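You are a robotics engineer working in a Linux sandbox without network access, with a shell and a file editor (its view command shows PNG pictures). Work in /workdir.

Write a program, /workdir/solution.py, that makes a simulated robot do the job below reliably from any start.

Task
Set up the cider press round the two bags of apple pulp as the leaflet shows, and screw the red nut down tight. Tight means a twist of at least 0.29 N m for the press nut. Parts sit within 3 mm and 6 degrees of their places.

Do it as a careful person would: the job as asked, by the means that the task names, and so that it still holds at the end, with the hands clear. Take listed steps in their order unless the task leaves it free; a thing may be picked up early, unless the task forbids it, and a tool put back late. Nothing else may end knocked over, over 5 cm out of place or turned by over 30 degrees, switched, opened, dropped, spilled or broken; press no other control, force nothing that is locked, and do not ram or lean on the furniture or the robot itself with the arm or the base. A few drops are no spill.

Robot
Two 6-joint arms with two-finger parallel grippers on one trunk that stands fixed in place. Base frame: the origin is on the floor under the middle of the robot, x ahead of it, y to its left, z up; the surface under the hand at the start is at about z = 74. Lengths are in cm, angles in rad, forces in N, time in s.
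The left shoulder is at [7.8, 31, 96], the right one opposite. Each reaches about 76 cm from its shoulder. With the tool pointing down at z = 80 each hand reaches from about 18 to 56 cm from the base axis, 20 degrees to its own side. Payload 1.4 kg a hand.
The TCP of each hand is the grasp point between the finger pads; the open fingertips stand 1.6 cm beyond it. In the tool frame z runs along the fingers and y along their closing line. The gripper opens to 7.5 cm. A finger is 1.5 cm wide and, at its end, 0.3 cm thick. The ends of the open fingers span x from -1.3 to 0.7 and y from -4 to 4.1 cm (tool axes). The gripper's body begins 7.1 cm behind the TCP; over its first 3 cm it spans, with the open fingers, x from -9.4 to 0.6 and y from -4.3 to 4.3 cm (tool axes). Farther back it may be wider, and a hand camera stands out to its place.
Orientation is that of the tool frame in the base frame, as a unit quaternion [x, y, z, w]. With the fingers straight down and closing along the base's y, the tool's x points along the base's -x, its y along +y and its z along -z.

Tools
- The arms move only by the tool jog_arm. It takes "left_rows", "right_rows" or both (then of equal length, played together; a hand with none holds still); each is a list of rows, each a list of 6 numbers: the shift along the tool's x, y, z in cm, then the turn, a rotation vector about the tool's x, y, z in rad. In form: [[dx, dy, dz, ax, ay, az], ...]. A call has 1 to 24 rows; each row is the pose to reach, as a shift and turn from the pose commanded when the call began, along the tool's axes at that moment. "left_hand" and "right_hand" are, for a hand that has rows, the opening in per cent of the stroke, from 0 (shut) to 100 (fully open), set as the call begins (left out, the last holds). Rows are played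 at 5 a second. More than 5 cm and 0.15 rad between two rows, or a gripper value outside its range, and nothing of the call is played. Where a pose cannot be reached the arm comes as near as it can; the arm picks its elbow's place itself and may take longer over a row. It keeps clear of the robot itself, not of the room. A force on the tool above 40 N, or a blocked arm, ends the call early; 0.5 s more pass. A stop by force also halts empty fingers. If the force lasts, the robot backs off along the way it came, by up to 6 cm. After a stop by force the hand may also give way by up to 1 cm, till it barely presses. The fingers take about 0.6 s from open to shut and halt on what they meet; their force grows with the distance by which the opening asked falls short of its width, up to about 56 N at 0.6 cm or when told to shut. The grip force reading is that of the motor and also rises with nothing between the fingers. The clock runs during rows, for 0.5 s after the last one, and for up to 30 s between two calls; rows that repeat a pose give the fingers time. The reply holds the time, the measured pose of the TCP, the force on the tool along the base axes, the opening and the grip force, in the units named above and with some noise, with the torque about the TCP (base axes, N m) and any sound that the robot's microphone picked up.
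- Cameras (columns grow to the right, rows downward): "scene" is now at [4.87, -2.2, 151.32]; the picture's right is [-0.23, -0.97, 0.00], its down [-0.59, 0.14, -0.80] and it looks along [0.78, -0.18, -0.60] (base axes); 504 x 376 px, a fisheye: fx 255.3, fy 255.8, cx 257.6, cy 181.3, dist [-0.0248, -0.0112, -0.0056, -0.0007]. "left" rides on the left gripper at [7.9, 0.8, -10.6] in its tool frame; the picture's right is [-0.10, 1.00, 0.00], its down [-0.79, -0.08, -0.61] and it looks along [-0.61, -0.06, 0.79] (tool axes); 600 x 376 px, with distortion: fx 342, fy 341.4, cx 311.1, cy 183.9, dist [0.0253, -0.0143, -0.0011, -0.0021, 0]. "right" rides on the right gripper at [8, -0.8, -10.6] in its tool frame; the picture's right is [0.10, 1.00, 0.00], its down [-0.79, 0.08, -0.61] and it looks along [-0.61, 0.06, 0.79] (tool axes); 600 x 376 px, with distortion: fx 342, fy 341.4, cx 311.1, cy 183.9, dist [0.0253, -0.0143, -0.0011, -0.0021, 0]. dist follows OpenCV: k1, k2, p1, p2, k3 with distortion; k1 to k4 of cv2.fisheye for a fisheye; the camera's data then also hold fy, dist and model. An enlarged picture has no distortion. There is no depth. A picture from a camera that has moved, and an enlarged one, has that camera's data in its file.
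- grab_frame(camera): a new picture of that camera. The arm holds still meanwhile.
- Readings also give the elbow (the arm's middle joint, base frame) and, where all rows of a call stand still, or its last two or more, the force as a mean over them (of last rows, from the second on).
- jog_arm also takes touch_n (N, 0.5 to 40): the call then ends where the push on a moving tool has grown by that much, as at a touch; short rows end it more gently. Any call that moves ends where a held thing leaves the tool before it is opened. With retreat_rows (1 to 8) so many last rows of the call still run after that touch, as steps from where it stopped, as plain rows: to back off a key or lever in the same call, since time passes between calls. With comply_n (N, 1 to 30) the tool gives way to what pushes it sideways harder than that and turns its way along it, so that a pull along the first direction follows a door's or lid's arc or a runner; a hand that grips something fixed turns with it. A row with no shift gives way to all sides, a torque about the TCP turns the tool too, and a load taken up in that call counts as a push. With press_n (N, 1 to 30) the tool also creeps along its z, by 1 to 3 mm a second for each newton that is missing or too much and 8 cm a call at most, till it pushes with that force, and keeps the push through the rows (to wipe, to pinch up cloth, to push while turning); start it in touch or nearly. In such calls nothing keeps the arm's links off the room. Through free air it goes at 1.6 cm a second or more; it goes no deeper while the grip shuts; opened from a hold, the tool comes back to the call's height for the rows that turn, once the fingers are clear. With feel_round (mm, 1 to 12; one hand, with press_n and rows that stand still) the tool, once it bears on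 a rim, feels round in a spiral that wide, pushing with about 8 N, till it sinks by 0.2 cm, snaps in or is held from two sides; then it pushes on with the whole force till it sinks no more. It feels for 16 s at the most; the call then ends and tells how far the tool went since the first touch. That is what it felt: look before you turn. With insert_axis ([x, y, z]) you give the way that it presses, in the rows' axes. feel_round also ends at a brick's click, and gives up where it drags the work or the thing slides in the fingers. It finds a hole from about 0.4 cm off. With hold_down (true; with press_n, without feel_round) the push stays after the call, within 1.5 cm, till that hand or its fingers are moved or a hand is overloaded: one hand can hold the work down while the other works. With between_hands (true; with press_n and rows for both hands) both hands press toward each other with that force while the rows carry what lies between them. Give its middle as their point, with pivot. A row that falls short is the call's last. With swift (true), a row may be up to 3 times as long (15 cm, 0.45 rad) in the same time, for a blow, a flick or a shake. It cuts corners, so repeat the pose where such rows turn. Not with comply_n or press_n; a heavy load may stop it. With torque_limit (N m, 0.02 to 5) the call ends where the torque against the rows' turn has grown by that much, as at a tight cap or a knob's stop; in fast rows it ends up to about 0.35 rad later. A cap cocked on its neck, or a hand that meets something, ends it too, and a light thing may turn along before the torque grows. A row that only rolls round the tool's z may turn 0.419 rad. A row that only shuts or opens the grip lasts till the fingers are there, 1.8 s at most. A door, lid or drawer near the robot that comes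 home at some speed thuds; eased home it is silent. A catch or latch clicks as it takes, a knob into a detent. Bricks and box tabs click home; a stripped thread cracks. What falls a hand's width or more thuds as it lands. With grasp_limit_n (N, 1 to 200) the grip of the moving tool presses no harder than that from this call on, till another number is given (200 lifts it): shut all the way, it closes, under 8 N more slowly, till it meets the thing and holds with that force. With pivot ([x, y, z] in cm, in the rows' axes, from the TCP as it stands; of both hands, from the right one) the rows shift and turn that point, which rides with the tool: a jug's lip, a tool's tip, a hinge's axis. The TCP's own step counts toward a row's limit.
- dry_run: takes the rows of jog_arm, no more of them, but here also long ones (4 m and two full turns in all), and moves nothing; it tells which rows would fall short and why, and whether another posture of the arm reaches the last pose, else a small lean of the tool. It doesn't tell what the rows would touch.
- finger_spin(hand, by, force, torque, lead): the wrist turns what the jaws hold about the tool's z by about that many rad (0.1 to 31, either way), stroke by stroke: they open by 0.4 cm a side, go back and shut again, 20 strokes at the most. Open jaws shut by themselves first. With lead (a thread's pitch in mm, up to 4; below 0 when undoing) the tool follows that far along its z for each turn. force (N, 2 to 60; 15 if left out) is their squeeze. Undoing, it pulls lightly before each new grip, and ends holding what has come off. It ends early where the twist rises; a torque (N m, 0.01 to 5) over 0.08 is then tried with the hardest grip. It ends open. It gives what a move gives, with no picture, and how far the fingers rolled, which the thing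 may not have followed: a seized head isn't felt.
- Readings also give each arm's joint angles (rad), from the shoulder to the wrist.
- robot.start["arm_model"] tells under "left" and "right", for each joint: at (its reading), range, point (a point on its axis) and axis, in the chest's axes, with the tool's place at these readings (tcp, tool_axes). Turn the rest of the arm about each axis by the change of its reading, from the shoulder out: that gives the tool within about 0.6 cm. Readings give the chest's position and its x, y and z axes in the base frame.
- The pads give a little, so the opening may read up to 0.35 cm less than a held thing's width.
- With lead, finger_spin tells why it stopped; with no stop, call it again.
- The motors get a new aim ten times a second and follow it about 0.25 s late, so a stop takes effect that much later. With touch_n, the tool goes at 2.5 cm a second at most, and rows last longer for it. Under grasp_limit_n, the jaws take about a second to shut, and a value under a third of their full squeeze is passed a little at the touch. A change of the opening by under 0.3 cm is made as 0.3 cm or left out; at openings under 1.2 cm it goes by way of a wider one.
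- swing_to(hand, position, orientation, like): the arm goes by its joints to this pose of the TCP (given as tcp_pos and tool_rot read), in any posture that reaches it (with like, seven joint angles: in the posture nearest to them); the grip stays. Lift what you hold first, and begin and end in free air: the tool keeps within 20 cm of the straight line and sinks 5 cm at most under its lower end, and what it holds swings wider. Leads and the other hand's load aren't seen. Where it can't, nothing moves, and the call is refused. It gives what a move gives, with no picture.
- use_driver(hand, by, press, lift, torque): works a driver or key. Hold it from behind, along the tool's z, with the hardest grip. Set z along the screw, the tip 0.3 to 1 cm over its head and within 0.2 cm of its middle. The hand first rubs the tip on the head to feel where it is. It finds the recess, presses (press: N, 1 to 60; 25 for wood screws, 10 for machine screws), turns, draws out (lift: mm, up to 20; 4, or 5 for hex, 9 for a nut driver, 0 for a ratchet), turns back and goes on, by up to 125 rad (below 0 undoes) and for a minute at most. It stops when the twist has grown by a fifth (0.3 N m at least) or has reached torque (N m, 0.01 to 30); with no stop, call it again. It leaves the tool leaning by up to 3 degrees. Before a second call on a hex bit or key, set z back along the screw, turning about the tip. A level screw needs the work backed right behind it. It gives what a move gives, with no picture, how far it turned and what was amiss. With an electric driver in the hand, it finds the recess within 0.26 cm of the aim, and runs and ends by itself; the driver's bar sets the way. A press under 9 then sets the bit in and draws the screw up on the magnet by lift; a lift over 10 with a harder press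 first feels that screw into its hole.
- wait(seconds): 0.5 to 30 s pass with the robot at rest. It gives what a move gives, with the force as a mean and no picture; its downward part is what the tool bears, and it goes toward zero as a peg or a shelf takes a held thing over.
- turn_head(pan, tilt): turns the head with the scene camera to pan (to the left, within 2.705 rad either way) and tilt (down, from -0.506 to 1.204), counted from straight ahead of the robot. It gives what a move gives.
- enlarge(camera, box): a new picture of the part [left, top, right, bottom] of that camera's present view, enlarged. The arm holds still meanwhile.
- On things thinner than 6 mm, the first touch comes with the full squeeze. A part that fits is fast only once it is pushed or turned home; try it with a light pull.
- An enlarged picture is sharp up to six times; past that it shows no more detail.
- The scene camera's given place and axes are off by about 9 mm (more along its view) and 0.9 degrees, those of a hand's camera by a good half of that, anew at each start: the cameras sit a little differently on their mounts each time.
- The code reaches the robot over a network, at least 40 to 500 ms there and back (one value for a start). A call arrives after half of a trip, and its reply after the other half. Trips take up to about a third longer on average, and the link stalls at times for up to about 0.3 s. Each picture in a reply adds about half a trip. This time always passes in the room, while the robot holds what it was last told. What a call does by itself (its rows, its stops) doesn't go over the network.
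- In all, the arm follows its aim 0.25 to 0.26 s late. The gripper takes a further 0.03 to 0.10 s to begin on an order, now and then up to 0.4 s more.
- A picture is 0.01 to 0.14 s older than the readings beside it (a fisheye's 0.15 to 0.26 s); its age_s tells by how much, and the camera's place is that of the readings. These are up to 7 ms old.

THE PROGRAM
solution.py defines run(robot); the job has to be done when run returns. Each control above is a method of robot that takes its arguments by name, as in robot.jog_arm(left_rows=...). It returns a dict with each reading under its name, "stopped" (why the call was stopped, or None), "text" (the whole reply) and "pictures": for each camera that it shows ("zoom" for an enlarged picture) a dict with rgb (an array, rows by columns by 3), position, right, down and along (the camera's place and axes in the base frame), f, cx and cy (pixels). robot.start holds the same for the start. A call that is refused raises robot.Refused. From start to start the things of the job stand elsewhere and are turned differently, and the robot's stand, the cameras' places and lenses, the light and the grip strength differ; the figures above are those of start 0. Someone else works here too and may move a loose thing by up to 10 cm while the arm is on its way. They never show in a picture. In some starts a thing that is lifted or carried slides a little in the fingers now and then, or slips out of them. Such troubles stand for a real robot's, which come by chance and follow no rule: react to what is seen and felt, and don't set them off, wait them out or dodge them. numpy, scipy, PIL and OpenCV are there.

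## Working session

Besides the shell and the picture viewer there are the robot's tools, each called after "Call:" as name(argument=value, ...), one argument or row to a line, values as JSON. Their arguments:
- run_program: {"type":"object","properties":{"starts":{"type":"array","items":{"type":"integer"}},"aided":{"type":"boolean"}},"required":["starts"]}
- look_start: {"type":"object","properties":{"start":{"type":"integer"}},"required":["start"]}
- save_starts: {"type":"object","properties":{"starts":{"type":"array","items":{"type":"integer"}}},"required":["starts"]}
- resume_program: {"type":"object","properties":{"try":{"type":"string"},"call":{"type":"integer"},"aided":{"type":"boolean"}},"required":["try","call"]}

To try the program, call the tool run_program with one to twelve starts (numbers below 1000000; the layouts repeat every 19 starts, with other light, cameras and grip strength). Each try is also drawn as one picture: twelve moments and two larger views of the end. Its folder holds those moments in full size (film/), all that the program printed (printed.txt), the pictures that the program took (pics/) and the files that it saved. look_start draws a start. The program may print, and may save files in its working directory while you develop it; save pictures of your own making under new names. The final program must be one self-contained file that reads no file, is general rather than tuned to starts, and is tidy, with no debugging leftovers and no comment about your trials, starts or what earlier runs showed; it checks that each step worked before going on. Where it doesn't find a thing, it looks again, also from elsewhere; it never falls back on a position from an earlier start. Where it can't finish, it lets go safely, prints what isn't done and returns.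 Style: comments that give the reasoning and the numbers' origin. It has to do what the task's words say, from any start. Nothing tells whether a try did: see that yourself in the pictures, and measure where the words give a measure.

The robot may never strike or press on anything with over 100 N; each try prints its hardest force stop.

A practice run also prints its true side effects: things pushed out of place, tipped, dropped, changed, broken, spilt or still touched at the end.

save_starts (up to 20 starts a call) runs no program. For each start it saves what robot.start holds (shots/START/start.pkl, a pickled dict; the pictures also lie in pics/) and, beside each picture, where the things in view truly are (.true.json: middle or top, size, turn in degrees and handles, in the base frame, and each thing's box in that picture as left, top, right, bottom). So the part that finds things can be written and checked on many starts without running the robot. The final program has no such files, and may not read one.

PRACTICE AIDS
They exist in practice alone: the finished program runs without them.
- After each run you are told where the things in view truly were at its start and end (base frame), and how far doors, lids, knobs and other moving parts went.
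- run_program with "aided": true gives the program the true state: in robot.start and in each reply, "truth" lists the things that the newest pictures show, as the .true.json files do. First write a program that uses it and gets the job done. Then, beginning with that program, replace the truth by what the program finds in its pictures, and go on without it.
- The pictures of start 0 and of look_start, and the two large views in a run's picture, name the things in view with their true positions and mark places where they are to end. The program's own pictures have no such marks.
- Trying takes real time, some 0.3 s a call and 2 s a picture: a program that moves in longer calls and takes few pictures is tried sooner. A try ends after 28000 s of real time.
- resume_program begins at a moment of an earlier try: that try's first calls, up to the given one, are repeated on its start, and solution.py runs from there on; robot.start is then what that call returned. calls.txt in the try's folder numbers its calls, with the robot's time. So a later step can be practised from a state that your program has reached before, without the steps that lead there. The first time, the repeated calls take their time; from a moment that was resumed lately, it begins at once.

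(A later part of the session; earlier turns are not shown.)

```bash
cd /workdir && cat src/d_survey.py
```

```text
# --------------------------------------------------------------------------
# Finding the things on the table
# --------------------------------------------------------------------------

def fisheye_box(picture, low, high):
    """The box in a fisheye picture whose enlargement shows these tangents of the viewing angles."""
    ab = np.dstack(np.meshgrid(*np.linspace(low, high, 5).T))
    r = np.maximum(np.linalg.norm(ab, axis=-1, keepdims=True), 1e-9)
    bent = np.arctan(r) * np.polyval(np.r_[picture["dist"][::-1], 1], np.arctan(r) ** 2)
    uv = ab * bent / r * [picture["f"], picture["fy"]] + [picture["cx"], picture["cy"]]
    box = [uv[:, 0, 0].max(), uv[0, :, 1].max(), uv[:, -1, 0].min(), uv[-1, :, 1].min()]
    return np.clip(np.rint(box), 0, picture["rgb"].shape[1::-1] * 2).astype(int).tolist()


def stitch(tiles, low, high, f=1120.0):
    """One picture from several enlargements; they share their axes, so each is only scaled and shifted."""
    size = tuple(np.rint(f * np.subtract(high, low)).astype(int))
    centre = -f * np.array(low)
    total = np.zeros(size[::-1] + (4,), np.float32)
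    for tile in tiles:
        scale = f / tile["f"]
        M = np.c_[scale * np.eye(2), centre - scale * np.array([tile["cx"], tile["cy"]])]
        # Weights that fade towards each tile's border leave no seams.
        fade = np.outer(*(np.minimum(np.arange(n) + 1, n - np.arange(n)) for n in tile["rgb"].shape[:2]))
        weight = cv2.warpAffine(fade.astype(np.float32), M, size)[..., None] + 1e-6
        rgb = cv2.warpAffine(tile["rgb"], M, size, flags=cv2.INTER_CUBIC, borderMode=cv2.BORDER_REPLICATE)
        total += weight * np.dstack([rgb, np.ones_like(weight)])
    rgb = np.rint(total[..., :3] / total[..., 3:]).astype(np.uint8)
    return dict(tiles[0], rgb=rgb, f=f, fy=f, cx=centre[0], cy=centre[1])


SURE = 0.6      # a quality that chance fits to clutter or to the leaflet's drawings don't reach
LIKELY = 0.44   # and one that they seldom do
WORK_AREA = np.array([[16.0, -62.0], [86.0, 62.0]])     # as much of the table as the arms can reach


def scan(view, kind, attitudes, area, level, most, play=0.22):
    """Slides a part's outline over a level in each attitude; returns the poses that fit best, to within `play` cm."""
    step, cells = 1.45 * play, 44               # in patches, over each of which the same edges of the part show
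    patches = np.ceil((area[1] - area[0]) / (step * cells)).astype(int)
    offsets = (np.indices((cells, cells)).reshape(2, -1).T - (cells - 1) / 2) * step
    camera, colour = view.camera.world, view.colours[kind.colour]
    moved = (offsets @ camera[:2, :3]).astype(np.float32)
    node, peaks = Node(np.eye(4), kind=kind), []
    for i, j in np.ndindex(*patches):
        middle = area[0] + (np.array([i, j]) * cells + (cells - 1) / 2) * step
        within = (middle + offsets < area[1]).all(1)
        best, best_attitude = np.zeros(cells * cells), np.zeros(cells * cells, int)
        for k, attitude in enumerate(attitudes):
            node.T = shift(*middle, level) @ attitude
            centres = view.in_picture(apply(inv(camera), node.T[None, :3, 3]).astype(np.float32) + moved)
            alive = np.flatnonzero(within & view.inside(centres) & (colour[view.pixel(centres)] | kind.hollow))
            if not len(alive):
                continue
            outline = Outline(view, node, [node], clip=False)
            order = np.random.default_rng(0).permutation(len(outline.index))[:80]
            points = apply(inv(camera), outline.points[order]).astype(np.float32)
            slack = np.float32(play * view.f[0] / max(points[:, 2].mean(), 5))
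            score, excused = np.zeros(cells * cells), crowded(outline, slack)[order]
            for first, last in ((0, 7), (7, 20), (20, 80)):     # most places are given up early
                normals = outline.normals[order[first:last]].astype(np.float32)
                uv = view.in_picture(points[first:last] + moved[alive, None])
                near = 1 / (1 + (view.edge_distance(uv, normals) / slack) ** 2)
                if first:
                    near *= plain(view, uv, normals, slack, colour, excused[first:last])
                score[alive] += near.sum(1) / len(order)
                alive = alive[score[alive] * len(order) > 0.27 * last]
            best_attitude[score > best] = k
            best = np.maximum(best, score)
        highest = cv2.dilate(best.reshape(cells, cells), np.ones((5, 5))).ravel()
        peaks += [(best[cell], shift(*middle + offsets[cell], level) @ attitudes[best_attitude[cell]])
                  for cell in np.flatnonzero((best == highest) & (best > 0.25))]
    return [T for _, T in sorted(peaks, key=lambda peak: -peak[0])[:most]]


def crowded(outline, slack):
    """Which samples have another edge of their own part close inside them."""
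    inner = outline.uv - 2.2 * slack * outline.normals
    offsets = outline.uv[None] - inner[:, None]
    beside = np.abs(dot(offsets, outline.normals[:, None])) < 1.5 * slack
    alike = np.abs(outline.normals @ outline.normals.T) > 0.9
    return (beside & alike & (np.linalg.norm(offsets, axis=-1) < 3 * slack)).any(1)


def plain(view, uv, normals, slack, colour, excused):
    """Just inside a true outline lies the part's colour, and no second edge; in clutter, edges are everywhere."""
    inner = uv - 2.2 * slack * normals
    clear = np.clip(view.edge_distance(inner, normals) / (1.5 * slack), 0.85 * excused, 1)
    return (0.3 + 0.7 * colour[view.pixel(inner)]) * (0.2 + 0.8 * clear)


def quality(outline, claimed=None):
    """How well a part explains the picture, from 0 to 1; edges claimed by other parts don't count."""
    view, normals = outline.view, outline.normals
    colour = view.colours[outline.body.kind.colour]
    weights = outline.found() * plain(view, outline.uv, normals, 2.2, colour, crowded(outline, 2.2))
    if claimed is not None:
        weights *= claimed.ravel()[view.pixel(outline.uv)] == 0
    # Shares are taken in the best and the worst direction, so that long parallel edges alone don't pass.
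    # The few extra samples in the divisor count against a part of which little shows.
    worst, best = np.sort(np.linalg.eigvals(np.linalg.solve(
        normals.T @ normals + 3 * np.eye(2), normals.T @ (normals * weights[:, None]))).real)
    fit = 0.7 * worst + 0.3 * best
    return fit * distinctness(outline) if fit > 0.3 else 0.7 * fit


def distinctness(outline):
    """A part differs from what is behind it, unlike a plank; and its faces are blank, unlike the leaflet."""
    view, uv, normals = outline.view, outline.uv, outline.normals
    step = np.linalg.norm(sample(view.channels, uv + 3.5 * normals) - sample(view.channels, uv - 3.5 * normals), axis=1)
    contrast = np.minimum(step, 1)[outline.silhouette].sum() / max(outline.silhouette.sum(), 1)
    inner = uv[::2, None] + np.linspace(0.2, 0.8, 4)[:, None] * (np.roll(uv, len(uv) // 3, 0) - uv)[::2, None]
    inner = inner.reshape(-1, 2)
    inner = inner[np.linalg.norm(inner[:, None] - uv, axis=-1).min(1) > 4]
    inner = inner[view.first_hit(view.rays(inner), outline.blockers)[1] == outline.blockers.index(outline.body)]
    marked = view.ridge.ravel()[view.pixel(inner[:, None] + np.indices((3, 3)).reshape(2, -1).T - 1)].any(1)
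    return contrast * (1 - 2 * np.clip(marked.sum() / (len(marked) + 5) - 0.1, 0, 0.4))


def claim(outline, claimed):
    for uv, normal in zip(*(a[outline.found()] for a in (outline.uv, outline.normals))):
        ends = np.rint(uv + np.outer([-2.5, 2.5], normal[::-1] * [1, -1])).astype(int)
        cv2.line(claimed, ends[0], ends[1], 1, 3)


def overlap(a, b):
    """How deep two parts reach into each other."""
    T = inv(a.world) @ b.world
    if np.linalg.norm(T[:3, 3]) > a.shape.reach + b.shape.reach:
        return 0.0
    # Points drawn in by a fifth also tell when two outlines coincide.
    return -min(one.shape.distance(apply(X, other.kind.points * scale)).min()
                for one, other, X in ((a, b, T), (b, a, inv(T)))
                for scale in ((1,) if other.kind.hollow else (1, 0.8, 0.3)))


def settle(view, node, others, prior):
    """Fits a part to a view, with the others in the way; returns its outline."""
    mean = node.T
    search([Outline(view, node, others + [node])], node, prior, tries=300)
    outline = Outline(view, node, others + [node])
    refine([outline], {node: prior}, {node: mean}, (2.0, 1.5, 1.0))
    return outline


def best_turn(view, node, others, prior, turns):
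    """A narrow part looks much alike over a range of turns: tries these (degrees), and keeps the closest fit."""
    fits, start = [], node.T
    for turn in rad(turns):
        node.T = pose(rot(turn) @ start[:3, :3], start[:3, 3])
        outline = settle(view, node, others, prior)
        if len(outline.index):
            offset, weight = outline.match(1.0)
            fits.append((((weight > 0) / (1 + (offset / 0.7) ** 2) - 0.45).sum(), node.T))
    node.T = max(fits, key=lambda fit: fit[0])[1] if fits else start
    return Outline(view, node, others + [node])


def level_under(view, node, others):
    """The level of a tray or of the table, by the colour of the ground round a part's foot; in doubt, between them."""
    points, eye = apply(node.T, node.kind.points), view.camera.world[:3, 3]
    foot = points[points[:, 2] < points[:, 2].min() + 0.4]
    ground = foot + 0.7 * unit((foot - node.T[:3, 3]) * [1, 1, 0])
    ground = ground[view.first_hit(ground - eye, others + [node])[0] > 0.995]
    wood = view.colours["wood"][view.pixel(view.project(ground))]
    return np.interp(wood.sum() / (len(wood) + 1), (0.15, 0.6), (TRAY, TABLE))


def land(view, node, level, supports=()):
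    """Slides a part along its line of sight, to the nearest pose in which the level or one of the supports bears it."""
    sight = unit(node.T[:3, 3] - view.camera.world[:3, 3])
    points = apply(node.T, node.kind.points)
    slides = (points[:, 2].min() - level) / max(-sight[2], 0.2) - np.arange(0, 22 if supports else 0.1, 0.2)
    points = (points + slides[:, None, None] * sight).reshape(-1, 3)
    free = np.ones(len(slides), bool)
    for body in supports:
        if np.linalg.norm(np.cross(body.world[:3, 3] - node.T[:3, 3], sight)) < body.shape.reach + node.shape.reach:
            free &= body.shape.distance(apply(inv(body.world), points), 0.1).reshape(len(slides), -1).min(1) > -0.2
    slide = min(slides[free & ~np.r_[False, free[:-1]]], key=abs, default=0.0)
    node.T = shift(*slide * sight) @ node.T


class Finder:
    """Looks in a view for the parts that aren't among the known bodies, of which the pan is the first.

    phantoms: poses at which a hand has looked for a part in vain.
    fallen: whether lying and leaning parts count too, and those that have come to lie on the press.
    """

    def __init__(self, view, known, phantoms, area, fallen=False):
        self.view, self.known, self.phantoms, self.fallen = view, list(known), phantoms, fallen
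        self.claimed = np.zeros(view.size[::-1], np.uint8)
        for body in known:
            claim(Outline(view, body, known), self.claimed)
        self.turns = 13 * (np.indices((3, 3, 3)).reshape(3, -1).T - 1) if fallen \
            else np.outer([0, -12, 12, -25, 25, -40, 40], EZ)
        self.trials, unclaimed = [], view.without(self.claimed)
        for kind in filter(self.missing, KINDS):
            groups = [(kind.all_round([rest]), 24 + 3 * self.missing(kind), 0.22)
                      for rest in kind.rests[:None if fallen else 1]]
            if fallen:      # the leanings are tried coarsely, so the right one may be far down the list
                groups.append((kind.all_round(kind.leanings, 12), 250, 0.3))
            for attitudes, most, play in groups:
                guesses = scan(unclaimed, kind, attitudes, area, TRAY, most, play)
                if fallen:
                    guesses += scan(unclaimed, kind, attitudes, known[0].T[:2, 3] + [[-9.5], [9.5]], TABLE + 9, 12, play)
                for T in guesses:
                    self.try_out(Node(T, kind=kind))

    def try_out(self, node):
        view, known = self.view, self.known
        if self.fallen:
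            land(view, node, level_under(view, node, known), known)
        self.judge(settle(view, node, known, self.prior(node)))
        if (self.fallen or node.kind is STAVE) and 0.25 < node.quality < 0.7:
            self.judge(best_turn(view, node, known, self.prior(node), self.turns))
        if self.fallen:
            land(view, node, level_under(view, node, known), known)
        if node.quality > 0.2 and all(overlap(node, body) < 0.3 for body in known):
            self.trials.append(node)

    def missing(self, kind):
        return kind.count - sum(body.kind is kind for body in self.known)

    def judge(self, outline):
        node = outline.body
        node.quality = quality(outline, self.claimed)
        for T in self.phantoms:
            distance, angle = gap(node.T @ node.kind.alike, T)
            node.quality *= 0.8 if distance[0] < 1.5 and angle.min() < rad(10) else 1

    def prior(self, node):
        lean = 7 if self.fallen else 0
        return spread((0.3, 0.3, 0), (lean, lean, 6), node.T)

    def accept(self, least, plausible=lambda node: True):
        """Takes the trials that are good enough, the best first."""
        view, found = self.view, []
        trials = list(filter(plausible, self.trials))
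        while trials and max(node.quality for node in trials) > least:
            best = max(trials, key=lambda node: node.quality)
            found.append(best)
            self.known.append(best)
            claim(Outline(view, best, self.known), self.claimed)
            trials = [node for node in trials if self.missing(node.kind) and overlap(node, best) < 0.3]
            for node in trials:     # those near it are judged anew, as it may hide some of them
                if gap(node.T, best.T)[0] < 12:
                    outline = Outline(view, node, self.known + [node])
                    refine([outline], {node: self.prior(node)}, windows=(1.5, 1.0))
                    self.judge(outline)
        self.trials = trials
        for node in found:
            others = [body for body in self.known if body is not node]
            if self.fallen or node.kind is STAVE:
                best_turn(view, node, others, self.prior(node), self.turns)
            land(view, node, level_under(view, node, others), others * self.fallen)
            # One view tells the distance only by what the part stands on; a fallen one may lie on a rim or a holder.
            sight = node.T[:3, :3].T @ unit(node.T[:3, 3] - view.camera.world[:3, 3])
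            lean, depth = (5, 0.8) if self.fallen else (0.3, 0.2)
            node.doubt = np.c_[spread((0.15, 0.15, 0.05), (lean, lean, 4), node.T), depth * np.r_[sight, 0, 0, 0]]
        return found


def face_pan(view, pan, others):
    """The ten slots look alike, so only the tab and the spout tell which way the pan faces."""
    start, counts = pan.T, []
    for T in ring(36):
        pan.T = start @ T
        outline = Outline(view, pan, list(others) + [pan])
        counts.append((outline.found() & (np.abs(PAN.shape.edges[outline.index, 1]) > 11.4)).sum())
    counts[0] += 3      # a draw leaves it as it was
    pan.T = start @ ring(36)[np.argmax(counts)]


def find_pan(view, pan, others, level_camera):
    """Moves the pan, with what is in it, to the largest red patch; tells whether its outline fits there."""
    red = view.colours["red"].reshape(view.size[::-1]).astype(np.uint8)
    count, labels, stats, _ = cv2.connectedComponentsWithStats(cv2.morphologyEx(red, cv2.MORPH_CLOSE, np.ones((15, 15))))
    if count < 2:
        return False
    uv = np.argwhere(labels == 1 + stats[1:, cv2.CC_STAT_AREA].argmax())[::7, ::-1]
    ground = view.on_level(uv.astype(float), TABLE + 4.5)[:, :2]
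    middle = (ground.min(0) + ground.max(0)) / 2
    poses = scan(view, PAN, PAN.all_round([(np.eye(4), 36)]), middle + [[-7], [7]], TABLE, 1)
    if not poses:
        return False
    pan.T = poses[0]
    bodies = list(others) + [pan]
    # With the camera not yet levelled, the pan seems tilted, and nearer or farther than it is.
    sight = pan.T[:3, :3].T @ unit(pan.T[:3, 3] - view.camera.world[:3, 3])
    loose = np.c_[spread((0.3, 0.3, 0), (1, 1, 3)), 1.5 * np.r_[sight, 0, 0, 0]]
    prior = loose if level_camera else spread((0.3, 0.3, 0), (0, 0, 3))
    fits = []
    for turn in rad([0, -12, 12]):
        pan.T = poses[0] @ flat(yaw=turn)
        for scale in (1, 0.3):
            search([Outline(view, pan, bodies)], pan, scale * prior)
        outline = Outline(view, pan, bodies)
        refine([outline], {pan: prior})
        fits.append((agreement([outline])[0], pan.T))
    pan.T = max(fits, key=lambda fit: fit[0])[1]
    face_pan(view, pan, others)
    outline = Outline(view, pan, bodies)
    refine([outline], {pan: prior})
    if agreement([outline])[0] < 0.55:
        return False
    if level_camera:
        eye = view.camera.T[:3, 3]
        upright = pose(rot(np.cross(pan.T[:3, 2], EZ)))
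        C = shift(*eye) @ upright @ shift(*-eye)
        C = shift(z=TABLE - (C @ pan.T)[2, 3]) @ C
        view.camera.T, pan.T = C @ view.camera.T, C @ pan.T
    return True


def find_fence(view, pan, things):
    """The foot of what stands behind the work, the leaflet above all, as a row of posts.

    It is whatever isn't wood and hangs together with the picture's upper edge.
    """
    other = (~view.colours["wood"]).reshape(view.size[::-1]).astype(np.uint8)
    other = cv2.morphologyEx(other, cv2.MORPH_CLOSE, np.ones((5, 5)))
    other[int(view.project(pan.T[None, :3, 3])[0, 1]):] = 0      # what is nearer than the pan doesn't count
    for thing in [pan] + things:    # the parts and the tray round them are no part of it
        for uv in view.project(apply(thing.world, thing.kind.points[::5])):
            cv2.circle(other, np.rint(uv).astype(int), 45, 0, -1)
    labels = cv2.connectedComponents(cv2.morphologyEx(other, cv2.MORPH_OPEN, np.ones((13, 13))))[1]
    uv = np.argwhere(np.isin(labels, labels[0]) & (labels > 0))[::3, ::-1]
    feet, fence = view.on_level(uv.astype(float), TABLE), Shape()
    ys = np.arange(-75, 30, 3.0)
    xs = [feet[np.abs(feet[:, 1] - y) < 1.5, 0].min(initial=95) for y in ys]
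    for x, y in zip(grey_opening(xs, 4), ys):       # brown drawings on the leaflet would leave notches
        fence.box((x, y - 1.5, TABLE), (x + 40, y + 1.5, TABLE + 8), edges=None)
        fence.box((x + 1.5, y - 1.5, TABLE), (x + 40, y + 1.5, TABLE + 27), edges=None)    # it leans back
    return Node(np.eye(4), shape=fence.finish(200))


def find_sill(view):
    """The edge of the robot's own plate, which hides the nearest strip: the lowest line right across the panorama."""
    x = np.linspace(-0.6, 0.6, 120)
    lines = np.array(list(itertools.product(np.arange(0.42, 0.28, -0.001), np.arange(-0.05, 0.05, 0.002))))
    uv = np.stack(np.broadcast_arrays(x, lines[:, :1] + lines[:, 1:] * x), -1) * view.f + view.centre
    across = (view.edge_distance(uv, np.array([0.0, 1.0])) < 1.6).mean(1) > 0.7
    return lines[across.argmax()] - [0.002, 0] if across.any() else Node.sill


def table_edge(view, pan, farthest):
    """The x of the table's front edge: the first line nearer than `farthest` that crosses the lane between the trays."""
    xs, ys = np.arange(farthest, farthest - 9, -0.1), pan.T[1, 3] + np.arange(-10, 10, 0.2)
    uv = view.project(np.stack(np.broadcast_arrays(xs[:, None], ys, TABLE), -1))
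    lines = (view.edge_distance(uv, np.array([0.0, 1.0])) < 2.5).mean(1) > 0.7
    return xs[lines.argmax()] if lines.any() else farthest - 2


class Ground:
    """Where the table or a tray is bare, within an area that is known to be table."""

    CELL = 0.5

    def __init__(self, view, bodies, area):
        self.low = area[0]
        self.cells = np.dstack(np.meshgrid(*(np.arange(a, b, self.CELL) for a, b in area.T), indexing="ij"))
        wood = cv2.medianBlur(view.colours["table"].reshape(view.size[::-1]).astype(np.uint8), 7).ravel() > 0
        # A tray's floor is plain; its rim and its holders show edges.
        smooth = cv2.dilate(view.ridge.astype(np.uint8), np.ones((7, 7))).ravel() == 0
        # The rim may show no edge but its outer one, which is seen up to 2 cm farther out than it is.
        smooth &= cv2.dilate(wood.astype(np.uint8).reshape(view.size[::-1]), np.ones((41, 41))).ravel() == 0
        self.bare = {}
        for level, mask in ((TRAY, smooth & ~view.colours["wood"]), (TABLE, wood)):
            points = self.points(level)
            uv = view.project(points)
            seen = view.inside(uv) & (view.first_hit(points - view.camera.world[:3, 3], bodies)[1] < 0)
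            self.bare[level] = seen & mask[view.pixel(uv)]

    def points(self, level):
        return np.dstack([self.cells, np.full(self.cells.shape[:2], level)]).reshape(-1, 3)

    def spots(self, thing, rest, period):
        """The poses in which a thing would stand on bare ground with 0.6 cm to spare."""
        foot = apply(rest, thing.kind.points)[:, :2]
        foot = np.r_[foot[ConvexHull(foot).vertices], foot[::5] * 0.6, foot[::9]]
        xy = self.cells[::2, ::2].reshape(-1, 2)
        # The ground that it covers now is bare too once it is lifted, unless it stands in a holder.
        own = thing.shape.distance(apply(inv(thing.world), self.points(TRAY + 1))) < 0.9
        own &= thing.parent is None and not thing.kind.sunk
        found = []
        for level, bare in self.bare.items():
            bare = (bare | (own & (level == TRAY))).reshape(self.cells.shape[:2])
            room = cv2.distanceTransform(np.pad(bare, 1).astype(np.uint8), cv2.DIST_L2, 5) * self.CELL
            for yaw in rad(np.arange(0, period, 15)):
                index = np.rint((xy[:, None] + foot @ rot(yaw * EZ)[:2, :2].T - self.low) / self.CELL).astype(int) + 1
                index = index.clip(0, np.array(room.shape) - 1)
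                fits = xy[room[index[..., 0], index[..., 1]].min(1) > 0.6 + self.CELL / 2]
                found.append(pose(rot(yaw * EZ), np.c_[fits, np.full(len(fits), level)]) @ rest)
        return np.concatenate(found)
```

```bash
cd /workdir && cat src/f_plan.py; sed -n 150,250p src/c_parts.py
```

```text
# --------------------------------------------------------------------------
# Planning: which hand takes a part how, and by which way it goes
# --------------------------------------------------------------------------

FAR = 3.0       # clearances beyond this are all as good
GAPE = 1.5      # by how much the fingers open wider than what they are to take
LET_GO = 0.7    # and than what they let go of, at the least
LEVEL = 0.15        # the fingers point down at least this much (the sine), or the hand would lie on the table
AWKWARD = 10    # the cost from which a plan leaves hardly any room for errors
RANDOM = np.random.default_rng(0)   # one stream for all plans, so that a second try goes another way
# The plate on which the arms stand juts out over the table.
BASE_PLATE = Shape().box((-20, -40, 70), (14.3, 40, 85), edges=None).finish(120)


def clearance(arm, T, width, bodies, load=None, shy=()):
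    """For each tool pose, the least gap between the bodies and the arm with its load.

    shy: bodies that are less well known or topple at a touch; narrow gaps to them count as half as wide.
    """
    balls = gripper_balls(arm.side, np.broadcast_to(width, len(T)))
    carried = apply(T @ load.T, load.kind.points) if load else np.zeros((len(T), 0, 3))
    elbow, forearm, wrist, motor = np.moveaxis(arm_points(arm.side, inverse(arm.side, T)), 1, 0)
    links = np.stack([wrist, motor] + [forearm + k * (elbow - forearm) for k in (0, 0.15, 0.3, 0.5)], 1)
    points = np.concatenate([apply(T, balls[..., :3]), carried, links], 1).reshape(-1, 3)
    radii = np.tile(np.r_[balls[0, :, 3], np.zeros(carried.shape[1]), np.full(6, 4.5)], len(T))
    # Only the fingertips may come close to the table, as trays have rims and holders.
    gaps = points[:, 2] - radii - TABLE - np.where(radii > 0.45, 1.6, 0)
    for body in bodies + [Node(arm.errors.base(arm.errors.state), shape=BASE_PLATE)]:
        corners = apply(body.world, body.shape.corners)
        for group, radius in ((radii <= 1, 1), (radii > 1, 4.5)):
            near = in_box(points, corners.min(0) - FAR - radius, corners.max(0) + FAR + radius)
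            near = near[group[near]]
            found = body.shape.distance(apply(inv(body.world), points[near]), FAR + radius)
            found -= radii[near]
            gaps[near] = np.minimum(gaps[near], found - (body in shy) * (found / 2).clip(0, 0.8))
    # The camera on its stalk can also meet the arm's own forearm.
    camera = T[:, :3] @ np.r_[CAMERA_MIDDLE * [1, arm.side, 1], 1]
    own = np.linalg.norm(links[:, 2:] - camera[:, None], axis=-1).min(1) - 7.5
    return np.minimum(np.minimum(gaps.reshape(len(T), -1).min(1), 3 * own), FAR)


def backed_off(T, distance, askew=False):
    """The tool drawn back, half along its fingers and half upward; from a skewed grip, along its fingers alone."""
    return pose(T[..., :3, :3], T[..., :3, 3] + distance * unit(EZ * (not askew) - T[..., :3, 2]))


def raised(T, height):
    return shift(z=height) @ T


def stand_off(kind):
    """How far back the fingertips are well clear of a part that they are to take."""
    return 5.5 if kind in (BAG, STAVE) else 4.5


class Grips:
    """Ways in which one arm may hold a part: the tool's poses on it, the widths, and what each costs so far.

    askew: whether the fingers close askew on it.
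    """

    def __init__(self, arm, T, widths, costs, askew=False):
        good = np.flatnonzero(np.isfinite(costs))
        good = good[np.argsort(costs[good])]
        self.arm, self.T, self.widths, self.costs, self.askew = arm, T[good], widths[good], costs[good], askew

    def plus(self, costs):
        return Grips(self.arm, self.T, self.widths, self.costs + costs, self.askew)

    def only(self, index):
        return Grips(self.arm, self.T[index], self.widths[index], self.costs[index], self.askew)

    def few(self, count=14):
        """The cheapest of each attitude."""
        attitudes = np.rint(self.T[:, :3, 1:3].reshape(-1, 6) * 8) + 0.0
        return self.only(np.sort(np.unique(attitudes, axis=0, return_index=True)[1])[:count])

    @property
    def cost(self):
        return self.costs.min(initial=np.inf)


def all_grips(arm, kind):
    return Grips(arm, kind.grips, kind.widths, kind.costs)


def present_grip(arm):
    return Grips(arm, inv(arm.held.T)[None], np.array([arm.width]), np.zeros(1))


def strain(arm, ways, widths):
    """The cost of ways (lists of tool poses) for the joints: they like room, and a tool that hangs down."""
    room = arm.leeway(ways, np.reshape(widths, (-1, 1))).min(1)
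    lean = np.degrees(np.arccos(-ways[:, 0, 2, 2].clip(-1, 1)))
    cost = 6 * np.maximum(0.3 - room, 0) + 200 * np.maximum(0.05 - room, 0) + (lean / 45) ** 2
    for T in arm.shunned:
        distance, angle = gap(T, ways[:, 0])
        cost += 4 * np.exp(-(distance / 3) ** 2 - (angle / 0.4) ** 2)
    return np.where(room > 0, cost, np.inf)


def rate(arm, ways, widths, bodies, graze=0.0, target=None):
    """The cost of each way with the gaps that it leaves; infinite where it can't be gone."""
    cost = strain(arm, ways, widths) if len(ways) else np.zeros(0)
    shy = [body for body in bodies if body.kind is STAVE and body.parent is None and body is not target]
    reached = np.flatnonzero(np.isfinite(cost))
    for first in range(0, len(reached), 200):       # in lots, to spare the memory
        lot = reached[first:first + 200]
        free = clearance(arm, ways[lot].reshape(-1, 4, 4), widths[lot].repeat(ways.shape[1]), bodies, shy=shy)
        free = free.reshape(len(lot), -1).min(1)
        cost[lot] += np.where(free + graze > (-0.3 if arm.held else -0.1),
                              3 * np.maximum(0.8 - free, 0) + 30 * np.maximum(0.1 - graze - free, 0), np.inf)
    return cost


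def pick_costs(grips, thing, bodies):
    """The cost of taking a thing where it lies, by each of the grips."""
    T = thing.world @ grips.T
    cost, down = np.full(len(T), np.inf), T[:, 2, 2] < -LEVEL
    if down.any():
        ways = [backed_off(T[down], k * stand_off(thing.kind), grips.askew) for k in (0, 0.25, 0.6, 1)]
        ways += [raised(T[down], 3)] * (not grips.askew)    # a skewed grip leaves by the way it came
        openings = np.minimum(grips.widths[down] + GAPE, STROKE)
        cost[down] = rate(grips.arm, np.stack(ways, 1), openings, bodies, target=thing)
    return cost


def pad_share(kind, square, widths, moves):
    """How much of the worse pad meets its face of the part, when it is moved from where it lies square on it."""
    spots = apply(moves, PAD_SPOTS - PAD)
    closing = moves[:, None, :3, 1] / moves[:, None, 1, 1:2]
    met = [apply(square, spots + closing * (side * widths[:, None, None] / 2 - spots[..., 1:2])) for side in (-1, 1)]
    return (kind.shape.distance(np.reshape(met, (-1, 3)), 0.2) < 0.05).reshape(2, len(moves), -1).mean(2).min(0)


def skewed_grips(arm, thing, bodies):
    """Fingers that close askew turn the part, or hold it by two edges; that serves where nothing else reaches.

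    Such grips are bred from the square ones: round by round, the best are changed at random, by less and less.
    """
    kind = thing.kind
    k = np.flatnonzero((thing.world @ kind.grips)[:, 2, 2] < 0)
    rows = np.zeros((len(k), 6))
    for scale in (1, 0.7, 0.5, 0.35, 0.25, 0.15, 0.1):
        parents = RANDOM.integers(len(k), size=2500)
        k, rows = k[parents], rows[parents] + scale * RANDOM.normal(size=(2500, 6)) * [0.5, 0, 0.5, 0.35, 0.1, 0.35]
        square, moves = kind.grips[k] @ shift(*PAD), from_row(rows)
        skews, shares = np.arccos(moves[:, 1, 1].clip(0.3, 1)), pad_share(kind, square, kind.widths[k], moves)
        grips, widths = square @ moves @ shift(*-PAD), kind.widths[k] / np.cos(skews) + np.tan(skews) - 0.3
        costs, T = 6 * skews ** 2 + 0.6 / (shares + 0.02), thing.world @ grips
        openings = np.minimum(widths + GAPE, STROKE)
        margins = np.min([15 * arm.leeway(backed_off(T, back, True), openings) for back in (0, 2, stand_off(kind))]
                         + [20 * (-LEVEL - T[:, 2, 2]) + 0.5], 0)
        hopeful = np.argsort(costs + 8 * np.maximum(0.8 - margins, 0))[:700]    # clearances take long to work out
        margins = np.minimum(margins[hopeful], 0.3 + clearance(arm, T[hopeful], openings[hopeful], bodies))
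        best = hopeful[np.argsort(costs[hopeful] + 8 * np.maximum(0.8 - margins, 0))[:100]]
        k, rows = k[best], rows[best]
    # Beyond some 45 degrees, the part would squirt out.
    grips = Grips(arm, grips[best], widths[best], np.where((shares > 0.1) & (skews < 0.85), costs, np.inf)[best], True)
    return grips.plus(pick_costs(grips, thing, bodies))


def way_to(place, T):
    """The tool's poses on the way into a place and out again; T is its pose in the place's frame."""
    way_in = [place.world @ shift(*offset) @ T for offset in place.way_in]
    seated = place.world @ shift(z=place.drop) @ T
    halves = [(a + b) / 2 for a, b in zip(way_in, way_in[1:] + [seated])]
    return np.stack([seated] + way_in + halves + [backed_off(seated, k * stand_off(place.kind)) for k in (0.4, 1)], -3)


def put_costs(grips, place, bodies):
    """The cost of setting a part into a place, for each of the turns that will do and each grip."""
    T = place.turns[:, None] @ grips.T
    down = (place.world @ T)[..., 2, 2] < -LEVEL
    costs = np.full(down.shape, np.inf)
    if down.any():
        # A round part has the same few poses over and over; each is rated once.
        widths = np.broadcast_to(grips.widths, down.shape)[down]
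        _, first, same = np.unique(np.c_[T[down].reshape(-1, 16), widths].round(3) + 0.0, axis=0,
                                   return_index=True, return_inverse=True)
        costs[down] = rate(grips.arm, way_to(place, T[down][first]), widths[first] + LET_GO, bodies,
                           place.graze)[same.ravel()]
    return costs


def resting_place(bench, thing, holds, onward=None):
    """A bare spot to which one of the holds can bring a thing, and from which an onward grip can take it.

    Returns the cost, that hold and the place. A held thing is laid on its side if it can't well be stood up.
    """
    best, ground = (np.inf, None, None), bench.ground()
    for rest in thing.kind.rests[:None if holds[0].arm.held else 1]:
        if best[0] > 2 * AWKWARD:
            best = min(best, best_spot(bench, thing, ground.spots(thing, *rest), holds, onward), key=lambda option: option[0])
    return best


def best_spot(bench, thing, spots, holds, onward):
    """Spots are first ranked by the joints' strain alone, which is quick."""
    kind, bodies = thing.kind, bench.obstacles(thing)
    spots = spots[RANDOM.permutation(len(spots))[:900]]
    holds, onward = [grips.few() for grips in holds], [grips.few() for grips in onward or []]
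    turns = kind.alike[::1 + len(kind.alike) // 7]

    def rough(options):
        best = np.full(len(spots), np.inf)
        for grips in options:
            T = (turns[:, None] @ grips.T).reshape(-1, 4, 4)
            for grip, width, cost in zip(T, *np.tile([grips.widths, grips.costs], len(turns))):
                if len(spots) and (spots[0] @ grip)[2, 2] < -LEVEL:
                    ways = np.stack([spots @ grip, raised(spots @ grip, 4)], 1)
                    best = np.minimum(best, cost + strain(grips.arm, ways, width + GAPE))
        return best

    # A spot hard by other things would leave no room for the hand.
    points = apply(spots, kind.points[::4])
    room = np.min([body.shape.distance(apply(inv(body.world), points.reshape(-1, 3)), 6.0) for body in bodies],
                  axis=0).reshape(points.shape[:2]).min(1)
    estimates = rough(holds) + (rough(onward) if onward else 0) + np.where(room > 1, 0.4 * (6 - room), np.inf)
    best = np.inf, None, None
    for count, k in enumerate(np.argsort(estimates)[:120]):
        if not np.isfinite(estimates[k]) or (count > 15 and best[0] < estimates[k] + 3):
            break
        place = Place(kind, spots[k], ((0, 0, 2.6), (0, 0, 0.9)))
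        hold = min((grips.plus(put_costs(grips, place, bodies).min(0)) for grips in holds), key=lambda g: g.cost)
        cost = hold.cost + 0.4 * (6 - room[k])
        if onward and cost < best[0]:
            cost += min(grips.plus(pick_costs(grips, Node(spots[k] @ turn, kind=kind), bodies)).cost
                        for grips in onward for turn in turns)
        if cost < best[0]:
            best = cost, hold, place
    return best


def plan(bench, place, things):
    """How to get one of the things into a place, or nearer to that: the cost, the thing, its grips, and where it goes."""
    bodies = bench.obstacles()
    held = [arm for arm in bench.arms if arm.held]
    onward = [grips.plus(put_costs(grips, place, bench.obstacles(*things[:len(things) == 1])).min(0))
              for grips in (all_grips(arm, place.kind) for arm in bench.arms)]
    if held:
        grips = present_grip(held[0])
        direct = [(held[0].held, grips.plus(put_costs(grips, place, bodies).min(0)))]
    else:
        direct = [(thing, grips.plus(pick_costs(grips, thing, bodies)))
                  for thing in things for grips in onward]
    thing, grips = min(direct, key=lambda option: option[1].cost)
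    best = grips.cost, thing, grips, place
    if best[0] < AWKWARD:
        return best
    # If one hand can't do it in one go, or only barely, the part is set down on the way and taken anew.
    holds = {thing: [present_grip(held[0])] if held else
             [grips.plus(pick_costs(grips, thing, bodies)) for grips in (all_grips(arm, place.kind) for arm in bench.arms)]
             for thing in things}
    for thing in sorted(holds, key=lambda thing: min(grips.cost for grips in holds[thing]))[:2]:
        if any(len(grips.T) for grips in holds[thing]):
            cost, grips, spot = resting_place(bench, thing, holds[thing], onward)
            if cost + 1 < best[0]:
                best = cost + 1, thing, grips, spot
    # Where it goes from a skewed grip is planned once it is seen how it hangs in the fingers.
    for thing, arm in itertools.product(things if not held and best[0] > 2 * AWKWARD else [], bench.arms):
        grips = skewed_grips(arm, thing, bodies)
        if grips.cost + 2 * AWKWARD < best[0]:
            best = grips.cost + 2 * AWKWARD, thing, grips, None
    return best


def way_up(arm, q, width, bodies):
    """Joint angles that lead straight up from these until the hand and its load are in the clear."""
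    heights = np.arange(0, 12.1, 1.0)
    T = np.array([raised(arm.errors.true_pose(q), height) for height in heights])
    path, room = arm.errors.joints_for(T), clearance(arm, T, width, bodies, arm.held)
    barred = (room < min(room[0] - 0.1, 0.4)) | (slack(arm.side, path, width) < min(slack(arm.side, q, width) - 0.01, 0.05))
    merit = np.where(np.cumsum(barred) > 0, -np.inf, np.minimum(room, 2.2) - 0.07 * heights)
    return np.r_[[q], path[1:merit.argmax() + 1]]


def find_path(arm, start, goal, width, bodies):
    """Joint angles that lead from start to goal: a tree grows from each, over random poses, until they meet."""
    end_poses = arm.errors.true_pose(np.array([start, goal]))
    end_room = clearance(arm, end_poses, width, bodies, arm.held)
    least_slack = min(slack(arm.side, np.array([start, goal]), width).min() - 0.01, 0.05)

    def free(q):
        # Fast moves stray by a centimetre, hence the margin; less will do near the slow ends.
        T = arm.errors.true_pose(q)
        distance, angle = gap(T[:, None], end_poses)
        needed = (end_room - 0.15 + 0.15 * (distance + 8 * angle)).min(1).clip(max=margin)
        return (clearance(arm, T, width, bodies, arm.held) > needed) & (slack(arm.side, q, width) > least_slack)

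    def length(a, b):
        return np.linalg.norm((a - b) * [40, 40, 30, 18, 18, 10], axis=-1)     # each joint's usual lever

    def passable(a, b):
        count = int(length(a, b) / 1.3) + 2
        q = a + np.outer(np.arange(1, count) / count, b - a)
        return free(q[(count - 2) % 6 // 2::6]).all() and free(q).all()

    def shortened(route):
        if len(route) < 3:
            return route
        last = next(k for k in range(len(route) - 1, 0, -1) if k == 1 or passable(route[0], route[k]))
        return route[:1] + shortened(route[last:])

    for margin, count in ((1.8, 80), (1.2, 250), (0.6, 500)):
        if passable(start, goal):
            return np.array([goal])
        T = arm.errors.true_pose(start + np.outer(RANDOM.uniform(-0.3, 1.3, count).clip(0, 1), goal - start))
        wander = RANDOM.normal(size=(count, 6)) * [6, 6, 3, 0.2, 0.2, 0.3] * np.linspace(0.1, 2 / margin, count)[:, None]
        T = pose(rot(wander[:, 3:]) @ T[:, :3, :3], T[:, :3, 3] + wander[:, :3] + np.outer(RANDOM.uniform(0, 13, count), EZ))
        upward = np.array([raised(end, height) for height in (3, 6, 9, 12) for end in end_poses])
        nodes = arm.errors.joints_for(np.r_[upward, T])
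        nodes = nodes[slack(arm.side, nodes, width) > 0.05]
        trees = [[start]], [[goal]]     # each holds the routes from its root
        for node in nodes[free(nodes)] if len(nodes) else []:
            joined = []
            for tree in trees:
                nearest = sorted(tree, key=lambda route: length(route[-1], node))[:2]
                route = next((route for route in nearest if passable(route[-1], node)), None)
                if route:
                    tree.append(route + [node])
                    joined.append(route)
            if len(joined) == 2:
                return np.array(shortened(joined[0] + [node] + joined[1][::-1])[1:])
    raise Trouble(f"no free way for the {arm.name} arm")
           grips=[grip for x, width in ((0, 4.85), (1.2, 4.8), (2.2, 4.6), (3.0, 4.3), (3.6, 3.95))
                  for grip in pinches(width, EY, [(side * x, width / 2 - 2.4, z, 0.5 * x + 0.4 * z)
                                                  for side in {1, -1 if x else 1} for z in (0.9, 1.6)],
                                      [np.eye(4), turned(0, 180, 0)])])
STAVE = Kind("stave", 10, box_shape((3.45, 1.2, 9.0), 0.15), "oak",
             [(UPRIGHT, 4.5, 180), (ON_FRONT, 0.6, 180), (ON_SIDE, 1.725, 180)], BOX_TURNS,
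             pinches(1.2, EY, [(0, 0, 3.2, 0), (-0.8, 0, 3.6, 0.5), (0.8, 0, 3.6, 0.5)], BOX_TURNS[:2])
             + pinches(3.45, EX, [(0, 0, 3.4, 1.0), (0, 0, 3.9, 1.5), (0, 0.35, 2.8, 2), (0, -0.35, 2.8, 2),
                                  (0, 0.55, 4.0, 2.5), (0, -0.55, 4.0, 2.5)], BOX_TURNS[:2])
             # At the end of its reach, a hand lies nearly level and gets only the stave's tip.
             + pinches(3.45, EX, [(0, y, 4.2, 3) for y in (-0.6, 0, 0.6)], BOX_TURNS[:2], NEARLY_LEVEL)
             + pinches(1.2, EY, [(x, 0, 4.2, 3) for x in (-1.3, 1.3)], BOX_TURNS[:2], NEARLY_LEVEL),
             sunk=TRAY + 1.4)
HOOP = Kind("hoop", 1, hoop_shape(), "grey", [(UPRIGHT, 0.9, 1)], ring(20),
            pinches(1.56, EY, [(0, 7.67, 0.9, 0)], ring(20)), hollow=True)
BOARD = Kind("half board", 2, board_shape(), "pale", [(UPRIGHT, 0.75, 360)],
             grips=pinches(1.62, EX, [(0, 0, 1.85, 0), (0, -0.9, 1.85, 0.4), (0, 0.9, 1.85, 0.6),
                                      (0, 0, 2.2, 1.0), (0, -0.8, 2.2, 1.2)])
             + pinches(3.42, EY, [(0, 0, 1.85, 0.8)]))
BLOCK = Kind("block", 2, box_shape((2.4, 8.57, 3.0), 0.08), "oak",
             [(UPRIGHT, 1.5, 180), (ON_SIDE, 1.2, 180)], BOX_TURNS,
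             pinches(2.4, EX, [(0, y, z, 0.2 * y + z - 0.4) for y in (0, 2, 3.3) for z in (0.4, 1.1, 1.45)], BOX_TURNS)
             + pinches(3.0, EZ, [(0, y, 0, 1.0) for y in (-3, 0, 3)]))
CROSS = Kind("drilled block", 1, box_shape((10.4, 4.04, 2.15), bore=0.785), "pale",
             [(UPRIGHT, 1.075, 180), (ON_FRONT, 2.02, 180)], BOX_TURNS,
             pinches(4.04, EY, [(x, 0, 0.15, 0.3 * x) for x in (0, 2.2, 4.0)], BOX_TURNS)
             + pinches(2.15, EZ, [(x, 0, 0, 1.0) for x in (-3, 3)]), hollow=True)
WASHER = Kind("washer", 1, Shape(0.2).cylinder(1.98, -0.465, 0.465, bore=0.78).finish(2.1), "grey",
              [(UPRIGHT, 0.465, 1)], ring(20), pinches(3.96, EY, [(0, 0, 0.45, 0), (0, 0, 0.6, 0.5)], ring(20)[:9]),
              hollow=True)
NUT = Kind("nut", 1, nut_shape(), "red", [(UPRIGHT, 1.38, 180)], BOTH_ENDS,
           [(turned(about_z=skew) @ T, width, abs(skew) / 30) for skew in (0, -15, 15, -28, 28)
            for T, width, _ in pinches(3.32, EY, [(0, 0, 0.2, 0)])], hollow=True)
KINDS = (HOOP, BAG, BOARD, CROSS, BLOCK, STAVE, NUT, WASHER)


class Place:
    """Where a part is to go, in the frame of `base`.

    way_in: offsets in the place's own axes, by which the part comes to stand just over its seat.
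    led: whether a slot or the spindle leads it from there on.
    drop: how far over its seat it is let go. Pressed down, the soft arm would slide it aside.
    graze: by how much the fingers may come closer to the press than is usual.
    turns: the turns of the part that will do.
    """

    def __init__(self, kind, T, way_in, base=None, led=False, drop=0.0, graze=0.0, turns=None):
        self.kind, self.T, self.way_in, self.base = kind, T, way_in, base
        self.led, self.drop, self.graze = led, drop, graze
        self.turns = kind.alike if turns is None else np.array(turns)
        self.thing = None
        self.leeway = 0.3 if led or kind is HOOP else 0.15     # what is led can't be off by more than its play

    @property
    def world(self):
        return self.T if self.base is None else self.base.world @ self.T

    def error(self, thing):
        """How far (cm) and by what angle a thing is off this place; its height is known to 1 mm only."""
        offset = inv(self.world) @ thing.world
        angle = tilt_of(offset) if len(self.turns) > 4 else gap(self.turns, offset)[1].min()
        return np.linalg.norm(np.r_[offset[:2, 3], max(abs(offset[2, 3]) - 0.1, 0)]), angle

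    def filled(self, leeway=0.0):
        if self.thing is None or self.thing.parent is not self.base:
            return False
        distance, angle = self.error(self.thing)
        return self.kind is NUT or (distance < max(self.leeway, leeway) and angle < rad(4.5))   # the nut has yet to go down


def leaflet_steps(pan):
    """The leaflet's steps 2 to 10, each a list of places; step 1 is the pan itself.

    Each part stands on the one before it, so the heights add up from the pan's floor.
    """
    bags, boards, blocks, cross, washer = PAN_FLOOR + np.cumsum([0.03, 6.51, 1.53, 3.06, 2.22])

    def places(kind, angles, x, y, z, *way_in, **options):
        return [Place(kind, turned(about_z=angle) @ shift(x, y, z), way_in, pan, **options) for angle in angles]

    def on_spindle(kind, foot, **options):
        rise = SPINDLE_TOP - foot
        return places(kind, [0], 0, 0, foot + kind.rests[0][0][2, 3], (0, 0, rise + 1.5), (0, 0, rise + 0.4),
                      led=True, **options)

    def staves(first):
        rise = SLOT_TOP - PAN_FLOOR
        return places(STAVE, first + 36 * np.arange(5), 0, SLOT_RING, PAN_FLOOR + 4.5,
                      (0, 2.0, rise + 1.8), (0, 0, rise + 0.45), led=True)

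    return [places(BAG, (0, 180), 0, 3.4, bags + 3.25, (0, 1.5, 3.8), (0, 0, 2.2), drop=0.22),
            staves(0), staves(180),
            # The inner finger would land on a stave and tip it, so the hoop is let go as its skirt gets round them.
            places(HOOP, [0], 0, 0, PAN_FLOOR + 8.45, (0, 0, 10.8), (0, 0, 2.1), drop=1.1),
            # Behind the spindle, a board can only be reached with the spindle between the fingers.
            places(BOARD, (0, 180), 0, 3.54, boards + 0.75, (0, 1.5, 4.6), (0, 0, 3.3), drop=0.25, graze=0.3),
            places(BLOCK, (0, 180), 2.8, 0, blocks + 1.5, (0.7, 0, 3.4), (0, 0, 2.0), drop=0.22),
            on_spindle(CROSS, cross, drop=0.25), on_spindle(WASHER, washer, drop=0.25),
            on_spindle(NUT, THREAD_START, turns=ring(20))]
```

```bash
cd /workdir && sed -n 1,135p src/b_view.py; grep -n "class Node" -A32 src/a_geom.py; sed -n 1,40p src/a_geom.py
```

```text
# --------------------------------------------------------------------------
# Pictures, and fitting shapes to the edges in them
# --------------------------------------------------------------------------

DIRECTIONS = 12     # edge directions told apart in the coarse search, 15 degrees each


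def camera_pose(picture):
    axes = np.array([picture["right"], picture["down"], picture["along"]]).T
    return pose(Rotation.from_matrix(axes).as_matrix(), picture["position"])


def sample(image, uv):
    """Bilinear values of an image at pixel places of any shape."""
    places = uv.reshape(-1, 2).astype(np.float32)
    padded = np.resize(places, (len(places) // 1000 + 1, 1000, 2))   # remap limits each side's length
    values = cv2.remap(image, padded, None, cv2.INTER_LINEAR, borderMode=cv2.BORDER_REPLICATE)
    return values.reshape((-1,) + image.shape[2:])[:len(places)].reshape(uv.shape[:-1] + image.shape[2:])


class View:
    """A picture freed of distortion, with its edges, taken by the camera at a node."""

    def __init__(self, picture, camera):
        self.camera = camera
        self.f = np.array([picture["f"], picture.get("fy", picture["f"])])
        self.centre = np.array([picture["cx"], picture["cy"]])
        rgb = picture["rgb"]
        if picture.get("model") == "radial":
            K = np.array([[self.f[0], 0, self.centre[0]], [0, self.f[1], self.centre[1]], [0, 0, 1]])
            maps = cv2.initUndistortRectifyMap(K, np.array(picture["dist"]), None, K,
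                                               rgb.shape[1::-1], cv2.CV_32FC1)
            rgb = cv2.remap(rgb, *maps, cv2.INTER_CUBIC, borderMode=cv2.BORDER_REPLICATE)
        self.rgb, self.size = rgb, np.array(rgb.shape[1::-1])
        self.smooth = cv2.GaussianBlur(rgb.astype(np.float32), (0, 0), 0.9)
        self._find_edges()

    def _find_edges(self):
        # The root of the brightness evens out edges in light and in shadow. Colour
        # differences count double: they tell things apart, where shadows change only brightness.
        r, g, b = np.moveaxis(np.sqrt(self.smooth + 10), 2, 0)
        self.channels = np.dstack([(r + g + b) / 3, (r - b), (r + b) / 2 - g])
        self.dx = cv2.Scharr(self.channels, cv2.CV_32F, 1, 0) / 32
        self.dy = cv2.Scharr(self.channels, cv2.CV_32F, 0, 1) / 32
        xx, yy, xy = dot(self.dx, self.dx), dot(self.dy, self.dy), dot(self.dx, self.dy)
        xx, yy, xy = (cv2.GaussianBlur(m, (0, 0), 0.7) for m in (xx, yy, xy))
        strength = np.sqrt(np.hypot(xx - yy, 2 * xy))
        angle = np.arctan2(2 * xy, xx - yy) / 2
        # Most of a picture is plain, so its lower quartile of gradients measures the grain.
        self.floor = max(0.05, 3.0 * float(np.percentile(strength, 25)))
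        grid = np.dstack(np.meshgrid(*(np.arange(n, dtype=np.float32) for n in self.size)))
        step = np.dstack([np.cos(angle), np.sin(angle)])
        # On a mottled surface, such as the bags' cloth, an edge has to stand out from the mottling.
        mottling = cv2.medianBlur((40 * np.minimum(strength / self.floor, 1.5)).astype(np.uint8), 15) / 40
        ridge = strength > self.floor * np.maximum(1, 2.3 * mottling)
        for side in (-1, 1):
            ridge &= strength >= cv2.remap(strength, grid + side * step, None, cv2.INTER_LINEAR)
        self.ridge, self.angle = ridge, angle

    def distances(self):
        """For each edge direction, every pixel's distance to the nearest such edge, in quarter pixels."""
        maps = []
        for k in range(DIRECTIONS):
            alike = np.cos(2 * (self.angle - k * np.pi / DIRECTIONS)) > np.cos(2 * rad(17))
            distance = cv2.distanceTransform((~(self.ridge & alike)).astype(np.uint8), cv2.DIST_L2, 3)
            maps.append(np.rint(4 * np.minimum(distance, 63)).astype(np.uint8))
        return np.array(maps).ravel()

    def colours(self):
        """Coarse colour masks. They are taken relative to the table's wood, which cancels a colour cast."""
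        r, g, b = np.moveaxis(np.log(self.smooth + 8), 2, 0)
        brown = (r - b > 0.35) & (r - 2 * g + b < 0.25) & (g > 4.2)
        r, g, b = (c - np.median(c[brown] if brown.any() else c) for c in (r, g, b))
        warmth, redness = r - b, r - 2 * g + b
        wood, light = (warmth > -0.33) & (redness < 0.3), (warmth > -0.72) | (g > 0.6)
        masks = dict(red=redness > 0.35, wood=wood, table=(np.abs(warmth) < 0.33) & (np.abs(redness) < 0.22),
                     oak=wood | ((warmth > -0.56) & (g > 0.35)),      # its tops are often overexposed
                     pale=light & (warmth < 0.15) & (g > -0.9), cloth=light & (warmth < -0.15) & (g > -1.2),
                     grey=(warmth < -0.35) & (g < 0.4))
        return {name: mask.ravel() for name, mask in masks.items()}

    def without(self, claimed):
        """The same view, less the edges that are explained already."""
        rest = copy.copy(self)
        rest.ridge = self.ridge & (claimed == 0)
        vars(rest).pop("distances", None)
        return rest

    def pixel(self, uv):
        u, v = ((uv[..., k] + 0.5).astype(np.int32).clip(0, self.size[k] - 1) for k in (0, 1))
        return v * int(self.size[0]) + u

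    def edge_distance(self, uv, normals):
        k = np.rint(np.arctan2(normals[..., 1], normals[..., 0]) * DIRECTIONS / np.pi).astype(int)
        return self.distances.take(k % DIRECTIONS * self.size.prod() + self.pixel(uv)).astype(np.float32) / 4

    def in_picture(self, p):
        """The pixels of points that are given in the camera's frame."""
        depth = np.maximum(p[..., 2], 0.5)
        return np.stack([p[..., k] / depth * float(self.f[k]) + float(self.centre[k]) for k in (0, 1)], -1)

    def project(self, points):
        return self.in_picture(apply(inv(self.camera.world), points))

    def rays(self, uv):
        xy = (uv - self.centre) / self.f
        return np.concatenate([xy, np.ones_like(xy[..., :1])], -1) @ self.camera.world[:3, :3].T

    def on_level(self, uv, z):
        """Where the sight lines through these pixels meet the level z."""
        eye, rays = self.camera.world[:3, 3], self.rays(uv)
        return eye + rays * ((z - eye[2]) / rays[..., 2:])

    def inside(self, uv, margin=3):
        x, y = np.moveaxis((uv + [0, margin] - self.centre) / self.f, -1, 0)
        return ((uv > margin) & (uv < self.size - 1 - margin)).all(-1) & (y < np.polyval(self.camera.sill[::-1], x))

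    def first_hit(self, rays, bodies):
        """For each ray, how far it gets, and which of the bodies stops it (-1: none)."""
        eye = self.camera.world[:3, 3]
        hits = [np.full(len(rays), 1e9)]
        for body in bodies:
            local = inv(body.world)
            hits.append(body.shape.entry(local[:3, :3] @ eye + local[:3, 3], rays @ local[:3, :3].T))
        return np.min(hits, axis=0), np.argmin(hits, axis=0) - 1


class Outline:
    """The edge samples of one body that show in one view."""

    def __init__(self, view, body, blockers, clip=True):
280:class Node:
281-    """A frame in the tree of things: its pose in its parent's frame, and perhaps a shape.
282-
283-    doubt: for a part, the spread within which its pose is known.
284-    quality: how well it explained the picture in which it was found, from 0 to 1.
285-    sill: for a camera, the line below which it sees nothing; its height and slope, in tangents of the viewing angles.
286-    """
287-
288-    sill = (np.inf, 0.0)
289-
290-    def __init__(self, T, parent=None, shape=None, kind=None):
291-        self.T, self.parent, self.kind = T, parent, kind
292-        self.doubt, self.quality = None, 1.0
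293-        self.shape = shape or (kind and kind.shape)
294-
295-    @property
296-    def world(self):
297-        return self.T if self.parent is None else self.parent.world @ self.T
298-
299-    def place(self, T):
300-        self.T = T if self.parent is None else inv(self.parent.world) @ T
301-
302-    def hang_on(self, parent):
303-        T, self.parent = self.world, parent
304-        self.place(T)
305-
306-    def rides_on(self, other):
307-        return self is other or (self.parent is not None and self.parent.rides_on(other))
import copy
import functools
import itertools

import cv2
import numpy as np
from scipy.ndimage import grey_opening
from scipy.spatial import ConvexHull
from scipy.spatial.transform import Rotation

# --------------------------------------------------------------------------
# Poses: 4 x 4 matrices, lengths in cm
# --------------------------------------------------------------------------

EX, EY, EZ = np.eye(3)
rad = np.radians


def unit(v):
    v = np.asarray(v, float)
    return v / np.maximum(np.linalg.norm(v, axis=-1, keepdims=True), 1e-12)


def dot(a, b):
    return (a * b).sum(-1)


def rot(vector):
    shape = np.shape(vector)
    return Rotation.from_rotvec(np.reshape(vector, (-1, 3))).as_matrix().reshape(shape + (3,))


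def rot_vector(R):
    return Rotation.from_matrix(R.reshape(-1, 3, 3)).as_rotvec().reshape(R.shape[:-1])


def pose(R=np.eye(3), p=(0, 0, 0)):
    """One pose, or a stack of them if R or p is a stack."""
    R, p = np.asarray(R, float), np.asarray(p, float)
    T = np.zeros(np.broadcast_shapes(R.shape[:-2], p.shape[:-1]) + (4, 4))
```

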